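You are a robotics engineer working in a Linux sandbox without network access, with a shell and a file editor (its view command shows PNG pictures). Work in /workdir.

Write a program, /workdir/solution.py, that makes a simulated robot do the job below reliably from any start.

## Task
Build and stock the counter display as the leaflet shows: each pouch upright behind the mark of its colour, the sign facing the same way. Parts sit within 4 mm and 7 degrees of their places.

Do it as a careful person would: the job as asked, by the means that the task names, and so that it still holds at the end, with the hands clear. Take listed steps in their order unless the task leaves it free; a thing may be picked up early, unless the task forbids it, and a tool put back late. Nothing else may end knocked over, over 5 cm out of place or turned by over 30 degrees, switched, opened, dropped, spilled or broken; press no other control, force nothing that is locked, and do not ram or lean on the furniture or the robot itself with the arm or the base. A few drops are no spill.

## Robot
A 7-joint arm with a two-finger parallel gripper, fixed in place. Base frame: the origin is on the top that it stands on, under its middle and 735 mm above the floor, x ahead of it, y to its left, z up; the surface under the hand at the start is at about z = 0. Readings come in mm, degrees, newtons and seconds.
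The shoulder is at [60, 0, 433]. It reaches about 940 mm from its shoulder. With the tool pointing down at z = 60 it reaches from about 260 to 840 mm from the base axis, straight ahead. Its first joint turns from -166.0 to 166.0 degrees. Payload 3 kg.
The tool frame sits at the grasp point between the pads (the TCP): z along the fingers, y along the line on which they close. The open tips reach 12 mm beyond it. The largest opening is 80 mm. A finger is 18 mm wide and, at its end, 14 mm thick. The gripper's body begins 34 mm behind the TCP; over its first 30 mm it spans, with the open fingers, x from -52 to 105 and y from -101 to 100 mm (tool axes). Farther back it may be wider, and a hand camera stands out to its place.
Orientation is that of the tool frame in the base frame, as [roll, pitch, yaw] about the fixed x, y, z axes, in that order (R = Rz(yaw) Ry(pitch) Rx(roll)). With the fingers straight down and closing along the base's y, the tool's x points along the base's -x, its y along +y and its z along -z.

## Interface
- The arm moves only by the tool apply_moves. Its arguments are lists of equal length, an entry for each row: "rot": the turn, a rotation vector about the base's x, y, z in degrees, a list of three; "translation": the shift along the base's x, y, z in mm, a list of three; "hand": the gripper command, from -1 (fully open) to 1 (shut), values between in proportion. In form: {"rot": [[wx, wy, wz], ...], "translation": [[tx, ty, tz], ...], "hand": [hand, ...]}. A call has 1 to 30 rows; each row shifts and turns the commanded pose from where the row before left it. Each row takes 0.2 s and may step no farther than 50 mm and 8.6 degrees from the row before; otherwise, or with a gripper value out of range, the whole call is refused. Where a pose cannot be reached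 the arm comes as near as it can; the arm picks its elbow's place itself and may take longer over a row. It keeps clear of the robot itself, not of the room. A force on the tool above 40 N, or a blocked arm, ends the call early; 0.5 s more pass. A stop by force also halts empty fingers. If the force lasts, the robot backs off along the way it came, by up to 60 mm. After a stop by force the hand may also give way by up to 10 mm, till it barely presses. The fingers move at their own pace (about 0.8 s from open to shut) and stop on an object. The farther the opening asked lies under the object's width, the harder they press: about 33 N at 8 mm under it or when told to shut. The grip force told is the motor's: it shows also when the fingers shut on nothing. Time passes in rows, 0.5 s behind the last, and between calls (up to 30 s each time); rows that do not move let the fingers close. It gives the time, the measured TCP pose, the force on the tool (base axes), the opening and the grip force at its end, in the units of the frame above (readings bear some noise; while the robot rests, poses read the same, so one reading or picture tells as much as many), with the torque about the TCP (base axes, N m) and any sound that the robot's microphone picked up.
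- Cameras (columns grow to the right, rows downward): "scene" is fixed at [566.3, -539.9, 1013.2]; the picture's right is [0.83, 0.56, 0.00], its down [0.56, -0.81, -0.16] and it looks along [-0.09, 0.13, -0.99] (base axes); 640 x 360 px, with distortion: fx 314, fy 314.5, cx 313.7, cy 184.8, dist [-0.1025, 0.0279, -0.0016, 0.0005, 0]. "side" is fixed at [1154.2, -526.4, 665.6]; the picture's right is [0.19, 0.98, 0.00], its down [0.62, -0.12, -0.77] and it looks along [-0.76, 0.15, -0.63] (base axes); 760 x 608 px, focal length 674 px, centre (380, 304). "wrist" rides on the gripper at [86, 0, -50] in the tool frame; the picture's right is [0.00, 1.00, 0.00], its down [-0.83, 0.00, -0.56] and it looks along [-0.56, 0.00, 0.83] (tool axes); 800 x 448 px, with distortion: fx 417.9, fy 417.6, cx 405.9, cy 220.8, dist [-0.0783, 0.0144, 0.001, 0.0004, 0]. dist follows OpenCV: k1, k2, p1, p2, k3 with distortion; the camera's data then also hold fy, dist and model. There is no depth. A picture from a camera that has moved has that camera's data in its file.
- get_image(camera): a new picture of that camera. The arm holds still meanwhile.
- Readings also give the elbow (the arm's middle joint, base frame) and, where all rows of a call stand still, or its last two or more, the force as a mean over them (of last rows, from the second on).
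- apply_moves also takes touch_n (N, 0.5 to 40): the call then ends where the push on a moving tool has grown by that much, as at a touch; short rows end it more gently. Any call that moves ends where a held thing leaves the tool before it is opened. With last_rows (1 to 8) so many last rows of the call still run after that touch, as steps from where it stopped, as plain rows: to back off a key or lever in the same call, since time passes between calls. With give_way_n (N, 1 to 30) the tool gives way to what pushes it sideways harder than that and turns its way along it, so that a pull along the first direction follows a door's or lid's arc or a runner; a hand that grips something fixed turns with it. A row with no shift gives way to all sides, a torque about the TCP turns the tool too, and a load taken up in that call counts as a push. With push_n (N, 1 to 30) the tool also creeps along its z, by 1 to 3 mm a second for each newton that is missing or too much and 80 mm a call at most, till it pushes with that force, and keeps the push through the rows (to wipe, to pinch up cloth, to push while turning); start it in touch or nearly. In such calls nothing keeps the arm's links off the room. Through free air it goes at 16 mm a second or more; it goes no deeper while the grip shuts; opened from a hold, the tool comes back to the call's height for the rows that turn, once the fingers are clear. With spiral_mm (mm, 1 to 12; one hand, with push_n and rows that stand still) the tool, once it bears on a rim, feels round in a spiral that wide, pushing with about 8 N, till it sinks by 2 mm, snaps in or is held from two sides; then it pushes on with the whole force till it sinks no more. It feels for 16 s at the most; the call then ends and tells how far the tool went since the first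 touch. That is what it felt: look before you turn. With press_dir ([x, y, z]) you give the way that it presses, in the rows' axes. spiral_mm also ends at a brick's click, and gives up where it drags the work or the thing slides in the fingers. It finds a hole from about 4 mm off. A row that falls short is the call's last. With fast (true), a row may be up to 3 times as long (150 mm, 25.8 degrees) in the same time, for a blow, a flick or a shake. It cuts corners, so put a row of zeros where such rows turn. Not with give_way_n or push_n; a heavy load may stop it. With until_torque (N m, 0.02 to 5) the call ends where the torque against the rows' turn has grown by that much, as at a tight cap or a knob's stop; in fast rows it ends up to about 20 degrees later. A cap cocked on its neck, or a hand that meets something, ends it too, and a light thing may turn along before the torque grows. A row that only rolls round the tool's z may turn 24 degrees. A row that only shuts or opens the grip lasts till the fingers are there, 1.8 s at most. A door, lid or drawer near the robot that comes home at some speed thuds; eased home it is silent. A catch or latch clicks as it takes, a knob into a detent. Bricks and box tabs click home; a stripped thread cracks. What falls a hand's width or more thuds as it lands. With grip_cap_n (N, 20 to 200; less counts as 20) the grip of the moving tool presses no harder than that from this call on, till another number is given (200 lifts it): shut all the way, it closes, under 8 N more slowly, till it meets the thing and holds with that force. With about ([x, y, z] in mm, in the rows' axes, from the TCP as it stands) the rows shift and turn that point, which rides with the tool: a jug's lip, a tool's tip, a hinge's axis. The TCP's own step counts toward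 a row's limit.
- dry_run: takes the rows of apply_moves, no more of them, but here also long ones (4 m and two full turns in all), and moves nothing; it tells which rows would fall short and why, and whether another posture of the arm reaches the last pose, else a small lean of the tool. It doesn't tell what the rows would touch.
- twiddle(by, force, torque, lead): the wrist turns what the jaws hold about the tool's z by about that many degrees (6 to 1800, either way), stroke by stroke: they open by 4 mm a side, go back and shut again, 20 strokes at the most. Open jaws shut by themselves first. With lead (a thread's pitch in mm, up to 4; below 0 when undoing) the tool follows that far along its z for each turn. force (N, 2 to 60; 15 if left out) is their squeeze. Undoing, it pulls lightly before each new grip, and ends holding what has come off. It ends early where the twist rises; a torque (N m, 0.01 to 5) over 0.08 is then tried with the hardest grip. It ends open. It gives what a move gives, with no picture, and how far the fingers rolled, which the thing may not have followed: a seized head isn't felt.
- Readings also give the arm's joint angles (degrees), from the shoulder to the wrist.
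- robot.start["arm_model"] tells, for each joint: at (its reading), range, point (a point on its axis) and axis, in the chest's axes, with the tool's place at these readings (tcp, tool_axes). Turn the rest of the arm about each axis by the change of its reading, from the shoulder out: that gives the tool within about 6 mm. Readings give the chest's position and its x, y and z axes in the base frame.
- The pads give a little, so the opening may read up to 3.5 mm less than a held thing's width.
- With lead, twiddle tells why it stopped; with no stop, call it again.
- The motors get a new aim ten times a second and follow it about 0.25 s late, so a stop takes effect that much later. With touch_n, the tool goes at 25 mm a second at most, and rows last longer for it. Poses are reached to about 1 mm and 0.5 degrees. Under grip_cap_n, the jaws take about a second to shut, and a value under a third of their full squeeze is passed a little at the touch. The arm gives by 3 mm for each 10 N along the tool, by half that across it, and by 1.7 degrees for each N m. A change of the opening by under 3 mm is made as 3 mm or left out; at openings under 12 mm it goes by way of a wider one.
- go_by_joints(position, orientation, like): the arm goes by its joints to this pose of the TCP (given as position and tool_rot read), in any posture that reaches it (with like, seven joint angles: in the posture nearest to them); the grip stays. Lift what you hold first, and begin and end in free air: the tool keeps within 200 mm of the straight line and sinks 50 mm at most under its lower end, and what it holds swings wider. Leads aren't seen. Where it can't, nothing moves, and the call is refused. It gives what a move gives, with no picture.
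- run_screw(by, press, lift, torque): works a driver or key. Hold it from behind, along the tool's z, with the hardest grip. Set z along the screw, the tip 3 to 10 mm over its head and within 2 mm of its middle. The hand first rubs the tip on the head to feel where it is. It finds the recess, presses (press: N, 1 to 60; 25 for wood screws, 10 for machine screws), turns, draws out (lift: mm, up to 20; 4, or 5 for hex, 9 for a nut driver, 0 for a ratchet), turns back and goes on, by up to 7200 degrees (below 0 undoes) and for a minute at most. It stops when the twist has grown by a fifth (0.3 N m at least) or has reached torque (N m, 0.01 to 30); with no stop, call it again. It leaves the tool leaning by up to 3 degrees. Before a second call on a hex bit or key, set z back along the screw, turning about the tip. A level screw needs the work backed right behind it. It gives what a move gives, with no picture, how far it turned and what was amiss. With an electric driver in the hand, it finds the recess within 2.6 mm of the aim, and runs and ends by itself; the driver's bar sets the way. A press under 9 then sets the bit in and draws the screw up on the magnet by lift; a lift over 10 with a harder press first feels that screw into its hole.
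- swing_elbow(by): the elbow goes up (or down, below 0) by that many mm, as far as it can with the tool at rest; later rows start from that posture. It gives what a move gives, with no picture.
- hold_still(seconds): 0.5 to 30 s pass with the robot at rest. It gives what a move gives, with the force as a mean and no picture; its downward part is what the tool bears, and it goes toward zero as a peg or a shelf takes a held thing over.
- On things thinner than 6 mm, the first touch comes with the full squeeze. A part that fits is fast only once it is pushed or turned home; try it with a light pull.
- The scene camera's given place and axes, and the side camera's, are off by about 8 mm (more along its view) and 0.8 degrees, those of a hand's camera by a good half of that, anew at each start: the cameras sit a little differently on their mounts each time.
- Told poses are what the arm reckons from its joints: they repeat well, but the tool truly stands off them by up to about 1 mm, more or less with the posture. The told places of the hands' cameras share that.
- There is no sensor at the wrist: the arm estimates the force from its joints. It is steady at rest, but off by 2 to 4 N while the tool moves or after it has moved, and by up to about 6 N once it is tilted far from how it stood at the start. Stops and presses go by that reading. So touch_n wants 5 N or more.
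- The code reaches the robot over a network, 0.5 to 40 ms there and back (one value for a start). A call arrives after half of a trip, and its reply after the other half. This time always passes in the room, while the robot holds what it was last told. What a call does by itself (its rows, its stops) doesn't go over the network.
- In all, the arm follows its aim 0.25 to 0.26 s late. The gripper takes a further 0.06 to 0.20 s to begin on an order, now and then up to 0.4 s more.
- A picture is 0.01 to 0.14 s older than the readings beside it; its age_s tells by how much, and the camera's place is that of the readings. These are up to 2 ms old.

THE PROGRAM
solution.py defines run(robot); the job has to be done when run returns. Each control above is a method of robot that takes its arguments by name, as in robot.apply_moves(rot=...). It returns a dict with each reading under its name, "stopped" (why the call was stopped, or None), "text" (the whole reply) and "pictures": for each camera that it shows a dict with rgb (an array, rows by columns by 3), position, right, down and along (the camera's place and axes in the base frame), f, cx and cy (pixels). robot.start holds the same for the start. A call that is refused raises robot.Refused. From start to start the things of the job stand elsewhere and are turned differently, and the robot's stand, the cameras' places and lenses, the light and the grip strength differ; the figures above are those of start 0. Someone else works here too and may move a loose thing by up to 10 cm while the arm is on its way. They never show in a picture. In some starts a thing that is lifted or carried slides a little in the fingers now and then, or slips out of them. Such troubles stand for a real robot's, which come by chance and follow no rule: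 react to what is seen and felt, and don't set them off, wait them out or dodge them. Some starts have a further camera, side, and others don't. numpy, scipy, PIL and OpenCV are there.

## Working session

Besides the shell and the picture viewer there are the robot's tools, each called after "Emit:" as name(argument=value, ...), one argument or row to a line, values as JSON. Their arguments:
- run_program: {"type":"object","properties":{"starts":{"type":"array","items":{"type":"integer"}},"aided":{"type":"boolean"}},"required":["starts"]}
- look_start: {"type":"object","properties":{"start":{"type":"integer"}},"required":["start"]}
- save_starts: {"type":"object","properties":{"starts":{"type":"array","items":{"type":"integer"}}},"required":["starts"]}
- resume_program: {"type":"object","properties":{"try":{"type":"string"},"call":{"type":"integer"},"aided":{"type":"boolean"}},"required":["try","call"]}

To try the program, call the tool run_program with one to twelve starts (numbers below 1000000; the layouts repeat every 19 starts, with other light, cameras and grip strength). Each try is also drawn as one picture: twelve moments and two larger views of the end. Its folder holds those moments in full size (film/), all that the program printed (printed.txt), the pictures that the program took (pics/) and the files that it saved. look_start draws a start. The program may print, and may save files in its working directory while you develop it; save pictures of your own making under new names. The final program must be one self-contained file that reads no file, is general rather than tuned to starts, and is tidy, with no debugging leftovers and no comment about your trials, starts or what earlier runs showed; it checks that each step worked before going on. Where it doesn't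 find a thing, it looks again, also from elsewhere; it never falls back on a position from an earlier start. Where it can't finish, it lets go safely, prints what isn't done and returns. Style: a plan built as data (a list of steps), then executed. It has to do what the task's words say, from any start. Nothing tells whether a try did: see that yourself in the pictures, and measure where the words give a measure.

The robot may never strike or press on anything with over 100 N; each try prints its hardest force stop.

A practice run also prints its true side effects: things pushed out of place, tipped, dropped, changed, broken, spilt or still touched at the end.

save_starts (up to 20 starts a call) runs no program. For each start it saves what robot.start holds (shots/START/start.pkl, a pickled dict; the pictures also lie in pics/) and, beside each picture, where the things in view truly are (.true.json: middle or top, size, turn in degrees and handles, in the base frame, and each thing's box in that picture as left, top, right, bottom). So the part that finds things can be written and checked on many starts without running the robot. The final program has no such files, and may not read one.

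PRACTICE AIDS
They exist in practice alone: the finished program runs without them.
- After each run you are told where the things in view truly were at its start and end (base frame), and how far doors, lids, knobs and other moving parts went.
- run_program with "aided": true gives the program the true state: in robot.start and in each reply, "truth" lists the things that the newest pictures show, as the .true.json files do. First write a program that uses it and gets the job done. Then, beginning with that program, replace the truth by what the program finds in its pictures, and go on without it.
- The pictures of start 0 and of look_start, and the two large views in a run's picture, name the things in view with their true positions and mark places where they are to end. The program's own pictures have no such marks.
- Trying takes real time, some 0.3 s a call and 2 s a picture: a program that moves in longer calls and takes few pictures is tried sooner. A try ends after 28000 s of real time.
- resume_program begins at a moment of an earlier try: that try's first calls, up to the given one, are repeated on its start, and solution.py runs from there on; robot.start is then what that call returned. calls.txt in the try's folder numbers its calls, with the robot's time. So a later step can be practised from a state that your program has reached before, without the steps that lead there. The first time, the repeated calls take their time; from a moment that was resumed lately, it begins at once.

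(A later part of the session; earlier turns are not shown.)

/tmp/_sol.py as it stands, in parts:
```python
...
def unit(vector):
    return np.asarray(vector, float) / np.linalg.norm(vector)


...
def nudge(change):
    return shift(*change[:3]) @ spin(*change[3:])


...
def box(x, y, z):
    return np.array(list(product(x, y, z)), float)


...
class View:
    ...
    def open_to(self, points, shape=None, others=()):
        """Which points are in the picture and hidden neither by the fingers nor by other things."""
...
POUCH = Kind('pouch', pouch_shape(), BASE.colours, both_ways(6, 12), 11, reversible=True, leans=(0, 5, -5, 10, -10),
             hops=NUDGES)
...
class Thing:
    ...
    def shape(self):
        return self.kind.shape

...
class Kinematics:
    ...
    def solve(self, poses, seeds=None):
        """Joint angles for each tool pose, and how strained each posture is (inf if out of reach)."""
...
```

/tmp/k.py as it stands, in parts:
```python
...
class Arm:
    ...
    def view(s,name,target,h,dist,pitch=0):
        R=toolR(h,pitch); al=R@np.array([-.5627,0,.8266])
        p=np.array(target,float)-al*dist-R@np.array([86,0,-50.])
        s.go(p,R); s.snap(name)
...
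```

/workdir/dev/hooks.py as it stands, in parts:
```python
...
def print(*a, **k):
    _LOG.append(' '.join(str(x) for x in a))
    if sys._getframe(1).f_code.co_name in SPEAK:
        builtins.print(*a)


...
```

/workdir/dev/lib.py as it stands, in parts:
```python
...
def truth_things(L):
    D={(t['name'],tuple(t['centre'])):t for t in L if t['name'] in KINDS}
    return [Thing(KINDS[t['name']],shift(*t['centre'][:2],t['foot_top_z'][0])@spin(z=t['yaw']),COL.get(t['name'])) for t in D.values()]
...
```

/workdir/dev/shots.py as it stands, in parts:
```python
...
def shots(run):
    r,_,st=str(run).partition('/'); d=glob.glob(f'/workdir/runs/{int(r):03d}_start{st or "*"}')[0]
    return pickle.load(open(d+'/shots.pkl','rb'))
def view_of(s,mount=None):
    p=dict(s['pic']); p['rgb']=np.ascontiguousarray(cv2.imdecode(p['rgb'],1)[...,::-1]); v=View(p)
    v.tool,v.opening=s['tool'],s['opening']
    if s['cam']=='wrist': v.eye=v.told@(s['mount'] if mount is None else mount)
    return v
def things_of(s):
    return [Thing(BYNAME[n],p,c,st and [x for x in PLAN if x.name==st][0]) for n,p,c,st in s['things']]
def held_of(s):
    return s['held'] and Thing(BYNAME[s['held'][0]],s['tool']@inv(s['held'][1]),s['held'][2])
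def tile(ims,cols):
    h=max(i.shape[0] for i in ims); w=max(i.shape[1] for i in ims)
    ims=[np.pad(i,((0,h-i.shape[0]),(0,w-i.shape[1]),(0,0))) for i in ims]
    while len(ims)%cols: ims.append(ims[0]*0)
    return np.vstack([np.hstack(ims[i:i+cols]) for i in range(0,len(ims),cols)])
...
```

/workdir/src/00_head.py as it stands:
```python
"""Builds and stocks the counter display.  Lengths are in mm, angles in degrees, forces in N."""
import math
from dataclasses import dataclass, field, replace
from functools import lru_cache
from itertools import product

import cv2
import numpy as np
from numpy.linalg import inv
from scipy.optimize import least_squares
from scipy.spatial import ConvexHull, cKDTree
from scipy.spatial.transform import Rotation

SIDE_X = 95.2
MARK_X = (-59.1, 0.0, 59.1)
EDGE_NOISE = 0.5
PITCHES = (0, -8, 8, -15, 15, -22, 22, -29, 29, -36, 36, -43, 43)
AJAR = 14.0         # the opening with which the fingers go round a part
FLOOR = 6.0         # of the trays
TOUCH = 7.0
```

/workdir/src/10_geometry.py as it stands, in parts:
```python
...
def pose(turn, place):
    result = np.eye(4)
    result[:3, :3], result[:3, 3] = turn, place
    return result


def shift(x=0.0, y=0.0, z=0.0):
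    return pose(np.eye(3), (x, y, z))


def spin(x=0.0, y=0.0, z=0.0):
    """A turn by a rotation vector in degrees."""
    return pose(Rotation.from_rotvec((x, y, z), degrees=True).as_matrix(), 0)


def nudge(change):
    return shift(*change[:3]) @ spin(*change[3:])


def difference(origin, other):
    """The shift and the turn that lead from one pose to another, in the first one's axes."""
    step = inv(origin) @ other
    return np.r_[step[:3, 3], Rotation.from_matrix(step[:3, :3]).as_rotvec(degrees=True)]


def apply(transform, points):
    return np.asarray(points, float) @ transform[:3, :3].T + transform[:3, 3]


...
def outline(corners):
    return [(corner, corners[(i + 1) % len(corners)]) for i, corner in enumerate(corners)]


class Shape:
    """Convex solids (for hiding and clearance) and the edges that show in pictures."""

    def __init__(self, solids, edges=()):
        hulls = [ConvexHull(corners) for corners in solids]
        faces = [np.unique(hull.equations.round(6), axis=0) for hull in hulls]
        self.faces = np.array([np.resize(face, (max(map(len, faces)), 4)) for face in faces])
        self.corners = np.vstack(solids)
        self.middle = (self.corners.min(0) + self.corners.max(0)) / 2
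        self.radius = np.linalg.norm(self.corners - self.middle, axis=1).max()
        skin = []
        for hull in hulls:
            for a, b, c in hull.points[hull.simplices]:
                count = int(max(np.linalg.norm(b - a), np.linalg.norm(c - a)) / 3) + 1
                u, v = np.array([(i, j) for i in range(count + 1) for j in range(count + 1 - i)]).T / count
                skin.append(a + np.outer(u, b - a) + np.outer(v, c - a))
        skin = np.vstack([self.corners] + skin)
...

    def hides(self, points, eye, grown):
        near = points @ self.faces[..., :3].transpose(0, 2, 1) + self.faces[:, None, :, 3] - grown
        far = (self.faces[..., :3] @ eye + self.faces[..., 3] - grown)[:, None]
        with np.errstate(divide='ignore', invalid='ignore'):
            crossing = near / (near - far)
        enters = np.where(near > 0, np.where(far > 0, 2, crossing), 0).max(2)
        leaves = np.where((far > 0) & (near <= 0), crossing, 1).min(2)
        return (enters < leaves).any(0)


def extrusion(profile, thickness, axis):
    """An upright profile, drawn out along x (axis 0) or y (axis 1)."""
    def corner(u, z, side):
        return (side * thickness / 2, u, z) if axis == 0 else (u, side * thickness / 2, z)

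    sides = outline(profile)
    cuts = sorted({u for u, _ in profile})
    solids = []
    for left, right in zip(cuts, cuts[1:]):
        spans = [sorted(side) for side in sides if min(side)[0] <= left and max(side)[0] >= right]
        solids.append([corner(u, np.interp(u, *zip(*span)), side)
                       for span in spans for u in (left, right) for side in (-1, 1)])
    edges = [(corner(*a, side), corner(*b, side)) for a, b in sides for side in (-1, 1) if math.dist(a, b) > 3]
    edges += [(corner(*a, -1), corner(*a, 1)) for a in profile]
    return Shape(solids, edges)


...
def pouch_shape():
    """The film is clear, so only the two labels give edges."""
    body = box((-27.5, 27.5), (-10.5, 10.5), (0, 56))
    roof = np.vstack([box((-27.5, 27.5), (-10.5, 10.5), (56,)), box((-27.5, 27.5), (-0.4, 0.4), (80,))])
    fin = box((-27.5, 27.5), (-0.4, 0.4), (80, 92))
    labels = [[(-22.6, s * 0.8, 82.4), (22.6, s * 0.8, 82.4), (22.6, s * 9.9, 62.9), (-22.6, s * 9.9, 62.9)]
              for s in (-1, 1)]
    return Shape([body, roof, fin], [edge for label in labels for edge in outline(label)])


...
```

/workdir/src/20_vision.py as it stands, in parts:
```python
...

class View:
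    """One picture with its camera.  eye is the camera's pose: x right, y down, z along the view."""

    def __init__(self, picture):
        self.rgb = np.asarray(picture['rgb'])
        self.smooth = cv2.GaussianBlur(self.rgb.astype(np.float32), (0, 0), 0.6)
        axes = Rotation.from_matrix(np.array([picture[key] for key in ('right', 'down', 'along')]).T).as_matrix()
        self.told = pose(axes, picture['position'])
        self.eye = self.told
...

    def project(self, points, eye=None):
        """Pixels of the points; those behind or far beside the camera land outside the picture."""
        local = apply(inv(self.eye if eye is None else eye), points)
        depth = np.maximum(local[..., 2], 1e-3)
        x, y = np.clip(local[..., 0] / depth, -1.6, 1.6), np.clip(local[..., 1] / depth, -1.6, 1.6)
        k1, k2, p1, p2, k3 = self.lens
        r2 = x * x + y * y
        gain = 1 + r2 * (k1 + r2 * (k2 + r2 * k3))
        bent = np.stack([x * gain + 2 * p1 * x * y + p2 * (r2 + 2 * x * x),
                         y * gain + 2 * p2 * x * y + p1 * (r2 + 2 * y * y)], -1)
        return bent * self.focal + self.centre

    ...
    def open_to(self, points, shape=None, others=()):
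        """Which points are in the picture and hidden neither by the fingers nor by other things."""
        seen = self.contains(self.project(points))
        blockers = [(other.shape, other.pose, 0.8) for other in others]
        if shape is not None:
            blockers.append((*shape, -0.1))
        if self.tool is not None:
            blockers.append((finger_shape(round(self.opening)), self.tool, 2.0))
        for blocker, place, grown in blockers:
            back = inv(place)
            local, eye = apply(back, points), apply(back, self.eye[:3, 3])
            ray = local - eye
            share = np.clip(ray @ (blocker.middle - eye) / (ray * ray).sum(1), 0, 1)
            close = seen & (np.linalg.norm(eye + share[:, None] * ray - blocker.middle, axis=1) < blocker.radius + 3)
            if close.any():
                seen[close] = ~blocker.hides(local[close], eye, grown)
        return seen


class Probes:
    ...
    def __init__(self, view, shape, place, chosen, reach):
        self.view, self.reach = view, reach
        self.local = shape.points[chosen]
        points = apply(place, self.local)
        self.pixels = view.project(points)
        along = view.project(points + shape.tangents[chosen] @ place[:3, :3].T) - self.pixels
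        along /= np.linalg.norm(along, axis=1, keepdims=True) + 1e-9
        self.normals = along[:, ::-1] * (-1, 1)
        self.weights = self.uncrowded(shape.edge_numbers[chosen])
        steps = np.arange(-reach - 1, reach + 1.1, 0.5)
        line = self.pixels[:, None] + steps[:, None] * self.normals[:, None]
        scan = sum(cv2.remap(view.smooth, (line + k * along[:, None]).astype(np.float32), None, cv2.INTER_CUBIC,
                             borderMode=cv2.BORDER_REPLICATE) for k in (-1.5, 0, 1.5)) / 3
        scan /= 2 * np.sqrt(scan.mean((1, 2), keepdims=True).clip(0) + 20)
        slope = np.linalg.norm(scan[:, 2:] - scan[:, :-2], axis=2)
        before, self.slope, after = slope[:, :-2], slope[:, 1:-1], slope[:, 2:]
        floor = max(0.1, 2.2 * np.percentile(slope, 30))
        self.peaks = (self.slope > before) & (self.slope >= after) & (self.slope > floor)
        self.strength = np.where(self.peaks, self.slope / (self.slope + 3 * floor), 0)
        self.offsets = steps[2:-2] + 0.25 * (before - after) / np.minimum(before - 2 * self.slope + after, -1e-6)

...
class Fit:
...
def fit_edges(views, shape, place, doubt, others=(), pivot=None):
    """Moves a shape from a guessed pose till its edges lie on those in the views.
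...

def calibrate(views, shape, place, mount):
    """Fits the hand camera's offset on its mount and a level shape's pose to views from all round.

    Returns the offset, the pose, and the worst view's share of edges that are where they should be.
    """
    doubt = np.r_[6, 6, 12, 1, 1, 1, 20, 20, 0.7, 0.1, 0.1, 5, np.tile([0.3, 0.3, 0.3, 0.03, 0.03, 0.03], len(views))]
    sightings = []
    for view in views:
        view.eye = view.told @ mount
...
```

View /tmp/v.png

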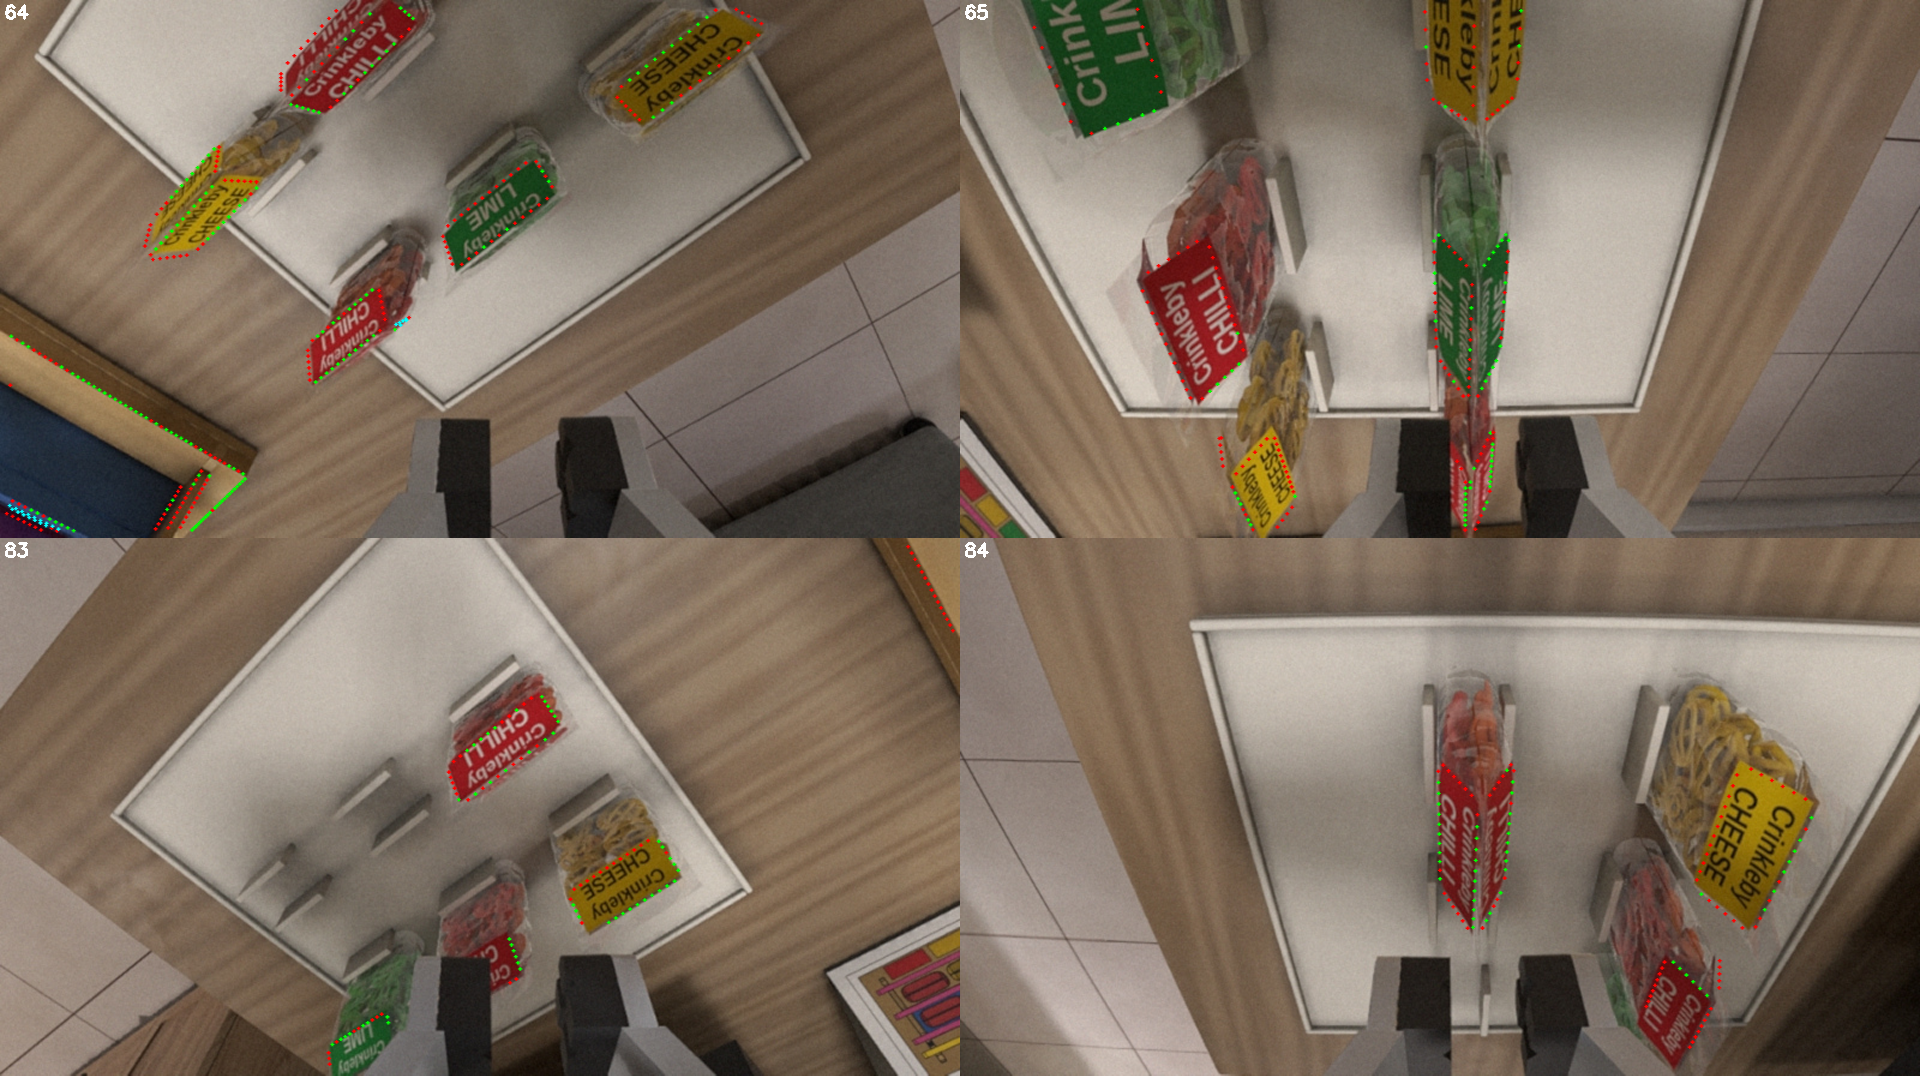

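```bash
cd /workdir; python3 - <<'E'
p='src/10_geometry.py'; s=open(p).read()
s=s.replace('''    """Convex solids (for hiding and clearance) and the edges that show in pictures."""

    def __init__(self, solids, edges=()):
''','''    """Convex solids (for hiding and clearance) and the edges that show in pictures.

    The edges of a labelled shape run counterclockwise round patches of vivid colour.
    """

    def __init__(self, solids, edges=(), labelled=False):
        self.labelled = labelled
''')
s=s.replace('''    labels = [[(-22.6, s * 0.8, 82.4), (22.6, s * 0.8, 82.4), (22.6, s * 9.9, 62.9), (-22.6, s * 9.9, 62.9)]
              for s in (-1, 1)]
    return Shape([body, roof, fin], [edge for label in labels for edge in outline(label)])''','''    label = [(-22.6, 0.8, 82.4), (22.6, 0.8, 82.4), (22.6, 9.9, 62.9), (-22.6, 9.9, 62.9)]
    return Shape([body, roof, fin], outline(label) + outline(apply(spin(z=180), label)), labelled=True)''')
open(p,'w').write(s)
p='src/20_vision.py'; s=open(p).read()
s=s.replace('''    def project(self, points, eye=None):''','''    @cached_property
    def vividness(self):
        """How pure the colour is, with thin lettering filled in."""
        purity = 1 - (self.smooth.min(2) + 8) / (self.smooth.max(2) + 8)
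        return cv2.morphologyEx(purity, cv2.MORPH_CLOSE, cv2.getStructuringElement(cv2.MORPH_ELLIPSE, (7, 7)))

    def project(self, points, eye=None):''')
s=s.replace('''        scan = sum(cv2.remap(view.smooth, (line + k * along[:, None]).astype(np.float32), None, cv2.INTER_CUBIC,
                             borderMode=cv2.BORDER_REPLICATE) for k in (-1.5, 0, 1.5)) / 3
        scan /= 2 * np.sqrt(scan.mean((1, 2), keepdims=True).clip(0) + 20)
        slope = np.linalg.norm(scan[:, 2:] - scan[:, :-2], axis=2)
''','''        image = view.vividness if shape.labelled else view.smooth
        scan = sum(sample(image, line + k * along[:, None]) for k in (-1.5, 0, 1.5)) / 3
        if shape.labelled:
            slope = 6 * (scan[:, :-2] - scan[:, 2:]).clip(0)
        else:
            scan /= 2 * np.sqrt(scan.mean((1, 2), keepdims=True).clip(0) + 20)
            slope = np.linalg.norm(scan[:, 2:] - scan[:, :-2], axis=2)
''')
s=s.replace('''class View:''','''def sample(image, pixels):
    return cv2.remap(image, pixels.astype(np.float32), None, cv2.INTER_CUBIC, borderMode=cv2.BORDER_REPLICATE)


class View:''')
open(p,'w').write(s)
p='src/00_head.py'; s=open(p).read()
s=s.replace("from functools import lru_cache","from functools import cached_property, lru_cache")
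open(p,'w').write(s)
E
cat > dev/evalpouch.py <<'E'
import sys; sys.path.insert(0,'/workdir/dev')
from shots import *
def cases(runs=('12/4','12/5','12/6','12/8','12/9','11/1','11/3')):
    for run in runs:
        S=shots(run)
        for i,s in enumerate(S):
            if s['held'] and s['held'][0]=='pouch' and s['stack'][1]=='take':
                h=held_of(s); T=[t for t in truth_things(S[i-1]['truth']) if t.kind is POUCH]
                if not T: continue
                tr=min(T,key=lambda t:np.linalg.norm(t.middle-h.middle))
                others=[t for t in things_of(S[i-1]) if np.linalg.norm(t.middle-tr.middle)>20]
                yield run,i,[view_of(S[i-3]),view_of(S[i-2])],tr,others
if __name__=='__main__':
    rng=np.random.default_rng(1); E=[]
    for run,i,V,tr,others in cases():
        row=[]
        for views in (V[:1],V):
            es=[]
            for k in range(3):
                f=fit_edges(views,POUCH.shape,tr.pose@shift(*rng.normal(size=2)*1.5),(2.5,2.5,.6,.3,.3,.7),others)
                es.append(np.r_[difference(tr.pose,f.pose)[:3],f.support])
            es=np.array(es); row+=[es[np.abs(es[:,0]).argmax()]]
        E.append(np.hstack(row))
        if len(sys.argv)>1: print(run,i,tr.colour,E[-1])
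    E=np.array(E); print(E.mean(0),E.std(0),np.abs(E).max(0),E.min(0),sep='\n')
E
python3 dev/evalpouch.py; python3 - <<'E'
import sys; sys.path.insert(0,'/workdir/dev')
from shots import *
S=shots('12/4'); ims=[cv2.cvtColor((view_of(S[n]).vividness*255).astype(np.uint8),cv2.COLOR_GRAY2BGR) for n in (64,65,83,84)]
cv2.imwrite('/tmp/v.png',tile(ims,2))
E
```

```text
[-0.38 -0.21 -0.01  0.73 -0.53 -0.11 -0.61  0.6 ]
[0.94 0.59 0.07 0.06 1.09 0.46 0.37 0.07]
[2.47 1.42 0.19 0.83 3.16 0.9  1.11 0.78]
[-1.96 -1.42 -0.19  0.56 -3.16 -0.9  -1.11  0.44]
```

View /tmp/v.png

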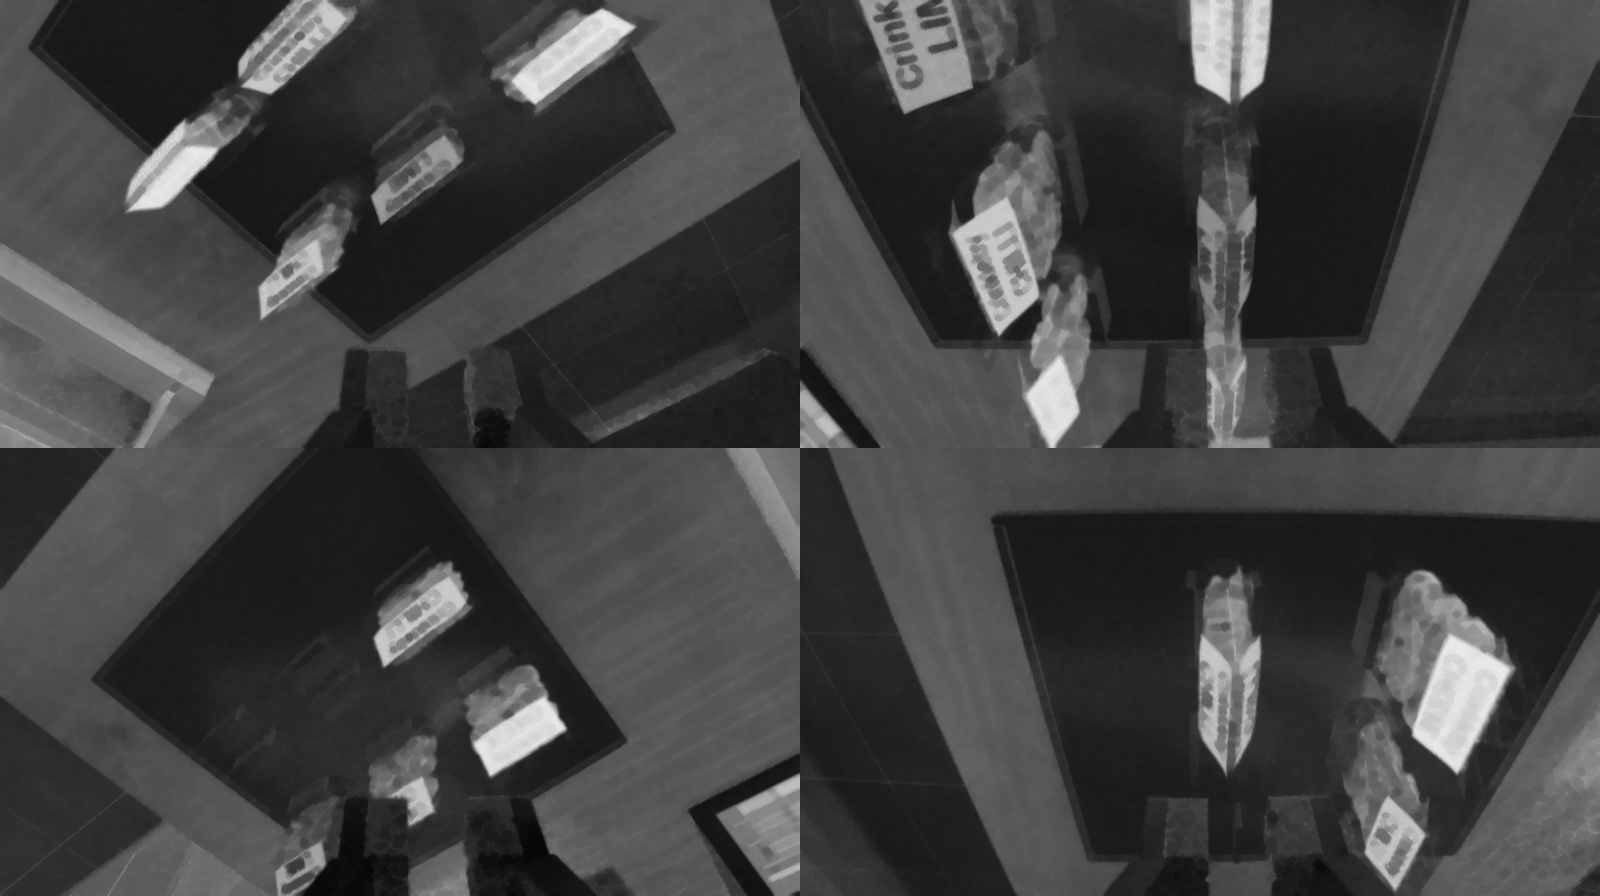

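```bash
cd /workdir; cat > /tmp/lab.py <<'E'
import sys; sys.path.insert(0,'/workdir/dev')
from evalpouch import *
from scipy.optimize import minimize
C=list(cases())
def shape_of(p):
    hw,hb,yt,zt,yb,zb,ym=p
    body = box((-27.5, 27.5), (-10.5, 10.5), (0, 56))
    roof = np.vstack([box((-27.5, 27.5), (-10.5, 10.5), (56,)), box((-27.5, 27.5), (-0.4, 0.4), (80,))])
    fin = box((-27.5, 27.5), (-0.4, 0.4), (80, 92))
    zm=(zt+zb)/2; hm=(hw+hb)/2
    label=[(-hw,yt,zt),(hw,yt,zt),(hm,ym,zm),(hb,yb,zb),(-hb,yb,zb),(-hm,ym,zm)]
    return label
from functools import partial
def pts(p):
    L=np.array(shape_of(p)); P=[];T=[]
    for lab in (L,apply(spin(z=180),L)):
        for (a,b),n in zip(outline(list(lab)),(10,3,3,10,3,3)):
            for s in (np.arange(n)+.7)/(n+.4): P.append(a+s*(b-a)); T.append(unit(b-a))
    return np.array(P),np.array(T)
p=np.array([22.6,22.6,.8,82.4,9.9,62.9,5.35])
P0,_=pts(p)
data=[]
for run,i,V,tr,others in C:
    for v in V:
        vis=v.open_to(apply(tr.pose,P0),(POUCH.shape,tr.pose),others)
        data.append([v,cv2.GaussianBlur(v.vividness,(0,0),.7),vis,tr.pose])
def score(v,im,vis,place,P,T,w):
    X=apply(place,P[vis]); u=v.project(X); a=v.project(X+T[vis]@place[:3,:3].T)-u; a/=np.linalg.norm(a,axis=1,keepdims=True); n=a[:,::-1]*(-1,1)
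    return (sample(im,(u-w*n)[None])-sample(im,(u+w*n)[None])).sum()
ch=np.zeros((len(data),6)); sd=np.array([.9,.9,.5,.3,.3,.5])
for it,w in enumerate((3,2,1.5,1,1)):
    P,T=pts(p)
    for k,(v,im,vis,pl) in enumerate(data):
        ch[k]=minimize(lambda c:-score(v,im,vis,pl@nudge(c*sd),P,T,w)+.15*(c@c),ch[k],method='Powell',options=dict(xtol=.05,ftol=1e-3)).x
    places=[d[3]@nudge(c*sd) for d,c in zip(data,ch)]
    def f(q):
        P,T=pts(q); return -sum(score(d[0],d[1],d[2],pl,P,T,w) for d,pl in zip(data,places))
    r=minimize(f,p,method='Powell',options=dict(xtol=.02,ftol=1e-4)); p=r.x
    print(w,p,-r.fun/len(data),(ch*sd).mean(0),(ch*sd).std(0),flush=True)
E
python3 /tmp/lab.py
```

```text
3 [22.34 21.95  0.77 82.16  9.87 62.41  5.29] 12.502418 [-0.43 -0.06 -0.29  0.   -0.01  0.07] [0.7  0.45 0.28 0.06 0.08 0.17]
2 [22.15 21.95  0.86 82.02  9.87 62.41  5.17] 10.85212 [-0.33 -0.09 -0.24  0.   -0.05  0.03] [0.71 0.46 0.24 0.06 0.09 0.18]
1.5 [22.12 21.95  0.93 82.    9.87 62.41  5.07] 9.201507 [-0.29 -0.1  -0.2  -0.   -0.04  0.03] [0.67 0.46 0.27 0.06 0.09 0.19]
1 [22.08 21.95  0.99 82.04  9.92 62.39  4.92] 6.8031597 [-0.28 -0.09 -0.15 -0.   -0.05  0.02] [0.67 0.44 0.25 0.05 0.09 0.18]
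1 [22.08 21.95  0.99 82.04  9.92 62.39  4.92] 6.8183146 [-0.26 -0.09 -0.13 -0.   -0.04  0.01] [0.65 0.44 0.26 0.05 0.09 0.19]
```

```bash
cd /workdir; python3 - <<'E'
p='src/10_geometry.py'; s=open(p).read()
s=s.replace("    label = [(-22.6, 0.8, 82.4), (22.6, 0.8, 82.4), (22.6, 9.9, 62.9), (-22.6, 9.9, 62.9)]\n","    label = [(-22, 1, 82), (22, 1, 82), (22, 4.9, 72.2), (22, 9.9, 62.4), (-22, 9.9, 62.4), (-22, 4.9, 72.2)]\n")
open(p,'w').write(s)
E
python3 dev/evalpouch.py v
```

```text
12/4 67 green [ 1.55 -0.09 -0.11  0.96  1.28 -0.4  -0.75  0.8 ]
12/4 75 yellow [ 0.71 -0.7   0.12  0.75  0.09 -0.25 -0.48  0.74]
12/4 86 red [ 0.63  0.25  0.25  0.91 -0.67  0.24  0.25  0.75]
12/4 97 green [ 0.11  0.03 -0.06  0.82 -0.83 -0.24 -0.48  0.7 ]
12/4 105 yellow [ 0.83  0.69  0.1   0.78  0.28  0.28 -0.59  0.69]
12/4 113 red [ 0.4  -0.05  0.21  0.78 -1.01 -0.22 -0.04  0.72]
12/5 67 green [-0.49 -0.49  0.15  0.87 -0.47 -0.54 -0.02  0.69]
12/5 76 yellow [-0.62 -0.4   0.09  0.63 -1.44  0.59 -0.28  0.61]
12/5 84 red [-0.6   0.17  0.02  0.91  0.23 -0.13 -0.38  0.75]
12/5 92 green [-0.1   0.3  -0.19  0.91 -0.28 -0.07 -1.3   0.68]
12/5 100 yellow [-1.48 -0.2   0.18  0.81 -1.35 -0.8  -0.78  0.6 ]
12/5 108 red [-0.38 -0.85  0.03  0.65 -2.06 -0.54  0.02  0.73]
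12/6 67 green [-0.44 -0.06 -0.02  0.88 -1.23  0.07 -0.38  0.68]
12/6 75 yellow [ 0.51 -0.1   0.25  0.93  0.14  0.43 -0.52  0.67]
12/6 83 red [ 0.08  0.69  0.3   0.85 -1.65  0.66 -0.01  0.75]
12/6 91 green [-0.35  0.53  0.    0.88 -1.59  0.5  -0.1   0.69]
12/6 99 yellow [ 0.32  0.38  0.12  0.75  0.26  0.62 -0.47  0.61]
12/6 107 red [-0.16  0.36  0.33  0.94 -1.22  0.44 -0.17  0.74]
12/8 67 green [ 0.06 -0.84 -0.08  0.85  0.13 -0.44 -0.76  0.69]
12/8 75 yellow [-0.39 -0.62  0.28  0.81 -0.42 -0.19 -0.1   0.62]
12/9 67 green [-0.46 -0.   -0.01  0.89 -0.01 -0.8  -0.9   0.62]
12/9 75 yellow [-0.97  0.61  0.07  0.64 -0.46 -0.66 -0.91  0.58]
11/1 68 green [ 0.12 -0.98  0.13  0.91  0.12 -0.43 -0.89  0.78]
11/1 76 yellow [ 1.02 -0.41  0.05  0.65  0.85 -0.71 -0.07  0.6 ]
11/1 84 red [ 0.63 -0.7   0.27  0.91 -0.27 -0.42 -0.32  0.72]
11/3 70 green [-0.53 -0.41 -0.17  0.8  -0.61  0.07 -0.6   0.45]
[ 0.   -0.11  0.09  0.83 -0.47 -0.11 -0.42  0.68]
[0.66 0.49 0.14 0.1  0.8  0.45 0.36 0.07]
[1.55 0.98 0.33 0.96 2.06 0.8  1.3  0.8 ]
[-1.48 -0.98 -0.19  0.63 -2.06 -0.8  -1.3   0.45]
```

```bash
cd /workdir; python3 - <<'E'
p='src/10_geometry.py'; s=open(p).read()
a=s.index("    def hides(self"); b=s.index("def extrusion")
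s=s[:a]+'''    def entry(self, eye, points, grown=0.0):
        """At what share of its length each line from the eye to a point enters the shape; inf if it doesn't."""
        near = (self.faces[..., :3] @ eye + self.faces[..., 3] - grown)[:, None]
        far = points @ self.faces[..., :3].transpose(0, 2, 1) + self.faces[:, None, :, 3] - grown
        with np.errstate(divide='ignore', invalid='ignore'):
            crossing = near / (near - far)
        enters = np.where(near > 0, np.where(far > 0, 2, crossing), 0).max(2)
        leaves = np.where((far > 0) & (near <= 0), crossing, 1).min(2)
        return np.where(enters < leaves, enters, np.inf).min(0)


'''+s[b:]
s=s.replace('''def nudge(change):
    return shift(*change[:3]) @ spin(*change[3:])
''','''def nudge(change):
    """The pose for a shift and a rotation vector, or the poses for rows of them."""
    change = np.asarray(change, float)
    result = np.tile(np.eye(4), change.shape[:-1] + (1, 1))
    result[..., :3, :3] = Rotation.from_rotvec(change[..., 3:], degrees=True).as_matrix()
    result[..., :3, 3] = change[..., :3]
    return result
''')
s=s.replace('''    return np.asarray(points, float) @ transform[:3, :3].T + transform[:3, 3]
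''','''    offset = transform[:3, 3] if transform.ndim == 2 else transform[:, None, :3, 3]
    return np.asarray(points, float) @ transform[..., :3, :3].swapaxes(-1, -2) + offset
''')
open(p,'w').write(s)
p='src/20_vision.py'; s=open(p).read()
s=s.replace("seen[close] = ~blocker.hides(local[close], eye, grown)","seen[close] = np.isinf(blocker.entry(eye, local[close], grown))")
s=s.replace('''    def project(self, points, eye=None):''','''    def texture(self, grain):
        """The light and dark of details some pixels wide, whatever the lighting."""
        level = np.log(self.smooth.mean(2) + 10)
        return np.tanh(8 * (cv2.GaussianBlur(level, (0, 0), grain) - cv2.GaussianBlur(level, (0, 0), 2.5 * grain)))

    def project(self, points, eye=None):''')
s=s.replace('''def calibrate(''','''class Imprint:
    """How a pouch looked as it was gripped.  Seen edge-on, only its print and its contents tell how it slides."""

    def __init__(self, view, shape, place):
        self.view, self.shape, self.place = view, shape, place
        camera = inv(place) @ view.eye
        rays = apply(camera, 300 * box(np.arange(-0.2, 0.2, 0.008), np.arange(-0.55, 0.55, 0.008), (1,)))
        eye = camera[:3, 3]
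        share = shape.entry(eye, rays)
        points = eye + (rays - eye)[np.isfinite(share)] * share[np.isfinite(share), None]
        points = points[view.open_to(apply(place, points))]
        vivid = cv2.erode(view.vividness, np.ones((5, 5)))
        self.points = points[sample(vivid, view.project(apply(place, points))[None])[0] > 0.35]

    def follow(self, view, place, doubt, others, pivot):
        """Like fit_edges; the support is the likeness of the pictures."""
        points = self.points[view.open_to(apply(place, self.points), None, others)]
        if len(points) < 150:
            return Fit(place)
        random, doubt = np.random.default_rng(0), np.array(doubt, float)
        leaders = np.zeros((1, 6))
        for grain, scale, count in ((4, 1.3, 2500), (3, 0.3, 800), (2, 0.12, 600), (1.3, 0.05, 400), (1.3, 0.02, 300)):
            some = random.permutation(points)[:500]
            then = sample(self.view.texture(grain), self.view.project(apply(self.place, some))[None])[0]
            trials = leaders[random.integers(len(leaders), size=count)] + random.normal(size=(count, 6)) * doubt * scale
            trials = np.vstack([np.zeros(6), leaders, trials])
            places = place @ pivot @ nudge(trials) @ inv(pivot)
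            now = sample(view.texture(grain), view.project(apply(places, some)))
            now, then = now - now.mean(1, keepdims=True), then - then.mean()
            likeness = now @ then / (np.linalg.norm(now, axis=1) * np.linalg.norm(then) + 1e-9)
            order = np.argsort(0.004 * ((trials / doubt) ** 2).sum(1) - likeness)
            leaders = trials[order[:12]]
        return Fit(places[order[0]], likeness[order[0]], len(points))


def calibrate(''')
open(p,'w').write(s)
E
cat > dev/evaltrack.py <<'E'
import sys; sys.path.insert(0,'/workdir/dev')
from shots import *
for run in sys.argv[1:]:
    S=shots(run)
    for i,s in enumerate(S):
        if s['held'] and s['held'][0]=='pouch' and s['stack'][1]=='take':
            grip=s['held'][1]; ref=view_of(S[i-1]); im=Imprint(ref,POUCH.shape,ref.tool@inv(grip)); out=[]
            j=i
            while j<len(S) and S[j]['held'] and j<i+4:
                v=view_of(S[j]); pl=v.tool@inv(grip); t=time.time()
                f=im.follow(v,pl,(3,.6,5,.6,4,.6),things_of(S[j]),grip)
                d=difference(pl,f.pose)
                out.append(f"{d[0]:5.1f}{d[1]:5.1f}{d[2]:5.1f}{d[4]:5.1f} {f.support:.2f}/{f.count:<4.0f}"); j+=1
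            print(run,i,s['held'][2][0],'|'.join(out),'%.1fs'%(time.time()-t),flush=True)
E
python3 dev/evaltrack.py 12/4 12/5 12/8 12/9
```

```text
12/4 67 g   2.3  0.1  1.2 -1.2 0.92/246 |  1.2 -0.2  1.6 -1.4 0.80/263 |  3.8  0.3  3.2 -2.1 0.77/263 | -1.8 -0.8  1.1  0.2 0.81/234  0.5s
12/4 75 y   0.2 -0.3 -0.3 -0.1 0.92/838 |  0.3  2.2  0.5 -0.6 0.68/838 | -0.2  1.6  0.5 -0.8 0.67/838 | -0.0  1.6  0.4 -0.9 0.66/838  0.9s
12/4 86 r  -0.1  0.0 -0.2 -0.1 0.94/762 |  1.9  1.8 -1.6 -0.1 0.76/762 |  0.8  1.7  0.1 -0.8 0.78/762 | -0.6  1.6  0.2  0.2 0.78/762  0.6s
12/4 97 g   0.5 -0.2 -0.0 -0.3 0.97/221 |  1.1  2.7 -0.5 -0.6 0.87/221 |  0.7  2.3 -0.6 -0.2 0.88/221 | -0.7  2.7 -0.1  0.7 0.84/221  0.5s
12/4 105 y   0.1 -0.3 -0.3  0.1 0.88/828 | -1.4  2.1  1.8 -0.2 0.59/828 | -0.9  1.2  1.6 -0.8 0.61/828 | -0.6  1.5  0.5 -0.1 0.67/553  0.7s
12/4 113 r   0.2 -0.3 -0.3 -0.1 0.94/803 | -1.6  2.3  1.0  0.1 0.75/803 | -0.3  2.9 -0.1  0.2 0.75/803 | -2.0  2.2  1.2  0.6 0.71/478  0.7s
12/5 67 g  -1.3 -0.8 -0.3  0.3 0.97/397 |  0.3  1.1  0.5  0.6 0.88/397 | -0.3  0.7 -0.2  0.8 0.88/397 | -0.3  0.7 -0.0  0.8 0.88/397  0.6s
12/5 76 y  -0.2 -0.4 -0.0  0.0 0.90/925 |  0.9 -0.7 -1.1  0.1 0.69/925 |  0.2 -0.9 -0.7  0.3 0.69/925 |  1.6 -0.8 -1.3 -0.3 0.56/925  0.6s
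12/5 84 r   0.0 -0.1  0.0 -0.1 0.96/771 | -0.4  1.7  0.0  1.2 0.74/771 | -0.4  1.5  0.1  1.2 0.80/771 |  1.7  1.3  0.8 -0.5 0.79/675  0.8s
12/5 92 g   0.2 -0.3  0.1 -0.2 0.95/416 | -0.0 -0.5 -0.2  0.3 0.82/416 |  0.2 -0.2 -0.2  0.1 0.86/416 | -1.1 -0.4 -1.0  0.4 0.78/384  0.7s
12/5 100 y  -0.2 -0.2 -0.0 -0.1 0.88/897 |  0.0 -0.0  0.2 -0.1 0.78/897 |  0.6 -0.4 -0.3 -0.1 0.73/897 | -0.3 -0.6  0.5 -0.2 0.74/897  0.7s
12/5 108 r  -0.5 -0.1 -0.0  0.1 0.95/1006|  0.1 -0.3 -0.1  0.1 0.86/1006| -0.4 -0.0  0.4  0.1 0.80/998 |  0.3 -0.5  0.0  0.1 0.82/903  0.7s
12/8 67 g  -0.3 -0.3 -0.3  0.1 0.97/376 |  0.5 -0.2 -0.3 -0.3 0.87/376 |  0.5 -0.0 -0.3 -0.3 0.87/376 | -0.5 -0.4 -0.0  0.1 0.85/361  0.6s
12/8 75 y   0.3 -0.2 -0.5 -0.1 0.94/718 |  1.0  0.3 -6.3 -0.7 0.78/714 |  1.3 -0.5 -6.4 -0.8 0.76/705 | -1.2  0.4 -3.8 -0.1 0.75/601  0.7s
12/9 67 g  -0.2 -0.4  0.2  0.3 0.70/605 | -0.4 -0.2  0.1  0.1 0.52/677 | -1.2 -0.7  0.1  0.8 0.55/677 | -0.4 -0.6  0.1  0.0 0.84/383  0.5s
12/9 75 y   0.9  1.1 -0.7  0.1 0.31/1042| 11.5 -1.2 -0.4 -5.6 0.09/1341 0.7s
```

```bash
cd /workdir; python3 - <<'E'
p='src/20_vision.py'; s=open(p).read()
a=s.index("    def follow(self"); b=s.index("def calibrate(")
s=s[:a]+'''    def follow(self, view, place, doubt, others, pivot):
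        """Like fit_edges; the support is the likeness of the two pictures."""
        points = self.points[view.open_to(apply(place, self.points), None, others)]
        if len(points) < 100:
            return Fit(place)

        def placed(changes):
            return place @ pivot @ nudge(changes * doubt) @ inv(pivot)

        def shades(image, seen, places):
            values = sample(image, seen.project(apply(places, points)))
            values -= values.mean(1, keepdims=True)
            return values / (np.linalg.norm(values, axis=1, keepdims=True) + 1e-9)

        change, trials = np.zeros(6), 1.2 * np.random.default_rng(0).normal(size=(1000, 6))
        for grain in (4, 2.5, 1.5):
            then, image = shades(self.view.texture(grain), self.view, self.place[None])[0], view.texture(grain)
            trials = np.vstack([change, trials])
            change = trials[np.argmax(shades(image, view, placed(trials)) @ then - 0.005 * (trials ** 2).sum(1))]
            for _ in range(8):
                now = shades(image, view, placed(change + 0.1 * np.vstack([np.zeros(6), np.eye(6), -np.eye(6)])))
                slopes = (now[1:7] - now[7:]) / 0.2
                change = change + np.linalg.solve(slopes @ slopes.T + 0.01 * np.eye(6),
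                                                  slopes @ (then - now[0]) - 0.01 * change)
            trials = np.zeros(6)
        return Fit(placed(change), now[0] @ then, len(points))


'''+s[b:]
s=s.replace("    def __init__(self, view, shape, place):\n        self.view, self.shape, self.place = view, shape, place","    def __init__(self, view, shape, place, others):\n        self.view, self.place = view, place")
s=s.replace("points = points[view.open_to(apply(place, points))]","points = points[view.open_to(apply(place, points), None, others)]")
open(p,'w').write(s)
p='dev/evaltrack.py'; s=open(p).read()
s=s.replace("ref.tool@inv(grip))","ref.tool@inv(grip),things_of(s))").replace("(3,.6,5,.6,4,.6)","np.array((1,.6,5,.8,1.2,.6))")
open(p,'w').write(s)
E
python3 dev/evaltrack.py 12/4 12/5 12/6 12/8 12/9
```

```text
12/4 67 g  -0.5  0.0  0.2  0.1 0.95/235 | -0.9 -0.5  1.5  0.0 0.89/235 | -0.9 -0.8  1.8  0.0 0.90/235 | -0.5 -0.1  1.9 -0.1 0.83/234  0.2s
12/4 75 y   0.1 -0.3 -0.2 -0.0 0.93/838 |  0.0  1.9  0.1 -0.2 0.67/838 | -0.4  1.9 -0.4 -0.0 0.65/838 | -0.7  2.1 -0.2  0.1 0.66/838  0.3s
12/4 86 r  -0.3  0.1 -0.1 -0.0 0.94/762 | -0.4  2.3  0.4  0.1 0.79/762 | -0.3  2.2  0.1  0.0 0.79/762 | -0.3  2.2  0.1  0.1 0.78/762  0.4s
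12/4 97 g   0.3 -0.3  0.1 -0.2 0.98/221 |  0.6  2.6 -0.4 -0.2 0.87/221 |  0.8  2.3 -0.6 -0.2 0.88/221 | -0.5  2.4  0.1  0.4 0.85/221  0.2s
12/4 105 y   0.1 -0.4 -0.0  0.0 0.90/828 | -0.1  1.8 -0.0 -0.1 0.70/828 | -0.1  1.7 -0.1 -0.1 0.68/828 | -0.4  1.4  0.3 -0.1 0.66/553  0.3s
12/4 113 r  -0.2 -0.5 -0.1  0.1 0.95/803 | -0.8  2.2 -0.1  0.2 0.77/803 | -0.7  2.3  0.2  0.2 0.79/803 | -0.7  2.1  0.3  0.3 0.72/478  0.3s
12/5 67 g  -0.7 -0.8  0.3  0.1 0.98/397 | -0.1  0.8 -0.4  0.5 0.89/397 | -0.1  0.9 -0.5  0.5 0.89/397 | -0.1  0.7 -0.4  0.5 0.89/397  0.2s
12/5 76 y  -0.1 -0.3 -0.0 -0.0 0.92/864 |  0.1 -0.5 -0.2  0.0 0.75/864 |  0.5 -0.4 -0.3 -0.1 0.76/864 |  0.5 -1.0 -0.3 -0.2 0.57/864  0.3s
12/5 84 r  -0.1 -0.3  0.1 -0.0 0.96/771 |  0.3  1.7 -0.5  0.3 0.71/771 |  1.3  1.2  0.4  0.0 0.81/771 |  1.4  1.1  0.9 -0.2 0.77/675  0.3s
12/5 92 g  -0.1 -0.2  0.0 -0.0 0.95/416 |  0.0 -0.5 -0.4  0.0 0.83/416 |  0.3 -0.2 -0.3 -0.0 0.86/416 | -1.1 -0.4 -0.8  0.5 0.78/384  0.2s
12/5 100 y  -0.5 -0.3  0.1  0.0 0.90/897 | -0.3 -0.1  0.4 -0.0 0.81/897 |  0.3 -0.3  0.1 -0.1 0.72/897 | -0.2 -0.3  0.2 -0.1 0.74/897  0.5s
12/5 108 r  -0.4 -0.1 -0.1  0.1 0.95/1006|  0.7 -0.4 -0.5 -0.1 0.84/1006| -0.3 -0.3  0.4  0.1 0.80/998 | -0.0 -0.4  0.2  0.2 0.81/903  0.4s
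12/6 67 g   0.5  0.0  0.1 -0.1 0.97/416 | -0.7 -0.2 -0.0  0.2 0.83/416 | -0.0 -0.2 -0.5 -0.1 0.83/416 | -0.7 -0.3 -0.5  0.3 0.79/414  0.2s
12/6 75 y  -0.1 -0.1 -0.1 -0.0 0.86/913 | -0.6 -0.0 -0.5 -0.0 0.59/913 |  0.9  0.0 -1.3 -0.6 0.59/913 | -0.9  0.0 -1.0  0.3 0.70/514  0.3s
12/6 83 r   0.1 -0.6 -0.1  0.1 0.94/842 | -1.3 -0.4 -0.2  0.3 0.74/842 | -0.7 -0.3 -0.3  0.0 0.79/842 | -0.7 -0.4 -0.5  0.1 0.80/482  0.3s
12/6 91 g   0.1 -0.0 -0.0  0.0 0.97/442 | -0.7 -0.3 -0.1 -0.1 0.82/442 | -0.6 -0.0 -0.4  0.1 0.78/442 | -1.0 -1.5 -0.7  0.4 0.71/442  0.3s
12/6 99 y   0.2 -0.3 -0.2  0.0 0.88/1042| -0.3  1.1 -0.3  0.2 0.76/1042| -0.5  0.7  0.2  0.3 0.78/1042|  0.1  0.7 -0.2  0.1 0.69/1042 0.5s
12/6 107 r   0.2 -0.2  0.1 -0.0 0.91/973 |  0.0  0.6  0.3  0.0 0.75/973 |  0.0  0.9  0.0 -0.1 0.75/973 |  1.4  1.5 -0.4 -0.5 0.71/934  0.5s
12/8 67 g  -0.0 -0.3 -0.5 -0.0 0.97/376 |  0.8 -0.3 -0.5 -0.4 0.87/376 |  0.4 -0.2 -0.4 -0.2 0.87/376 | -0.3 -0.7 -0.4  0.2 0.84/361  0.2s
12/8 75 y   0.0 -0.1 -0.2  0.0 0.94/718 |  0.5 -0.0 -6.0 -0.5 0.77/714 |  0.7 -0.3 -6.1 -0.4 0.76/705 | -1.0  0.1 -5.0  0.2 0.79/601  0.2s
12/9 67 g   0.1 -0.1  0.2  0.0 0.96/365 | -0.1 -0.5 -0.1 -0.0 0.88/365 |  0.6 -0.3 -0.1 -0.1 0.85/365 | -0.1 -0.7 -0.1  0.1 0.85/360  0.2s
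12/9 75 y  -0.7  0.5 -0.1  0.2 0.92/256 |  0.8 -0.7 -0.8  0.2 0.57/256  0.1s
```

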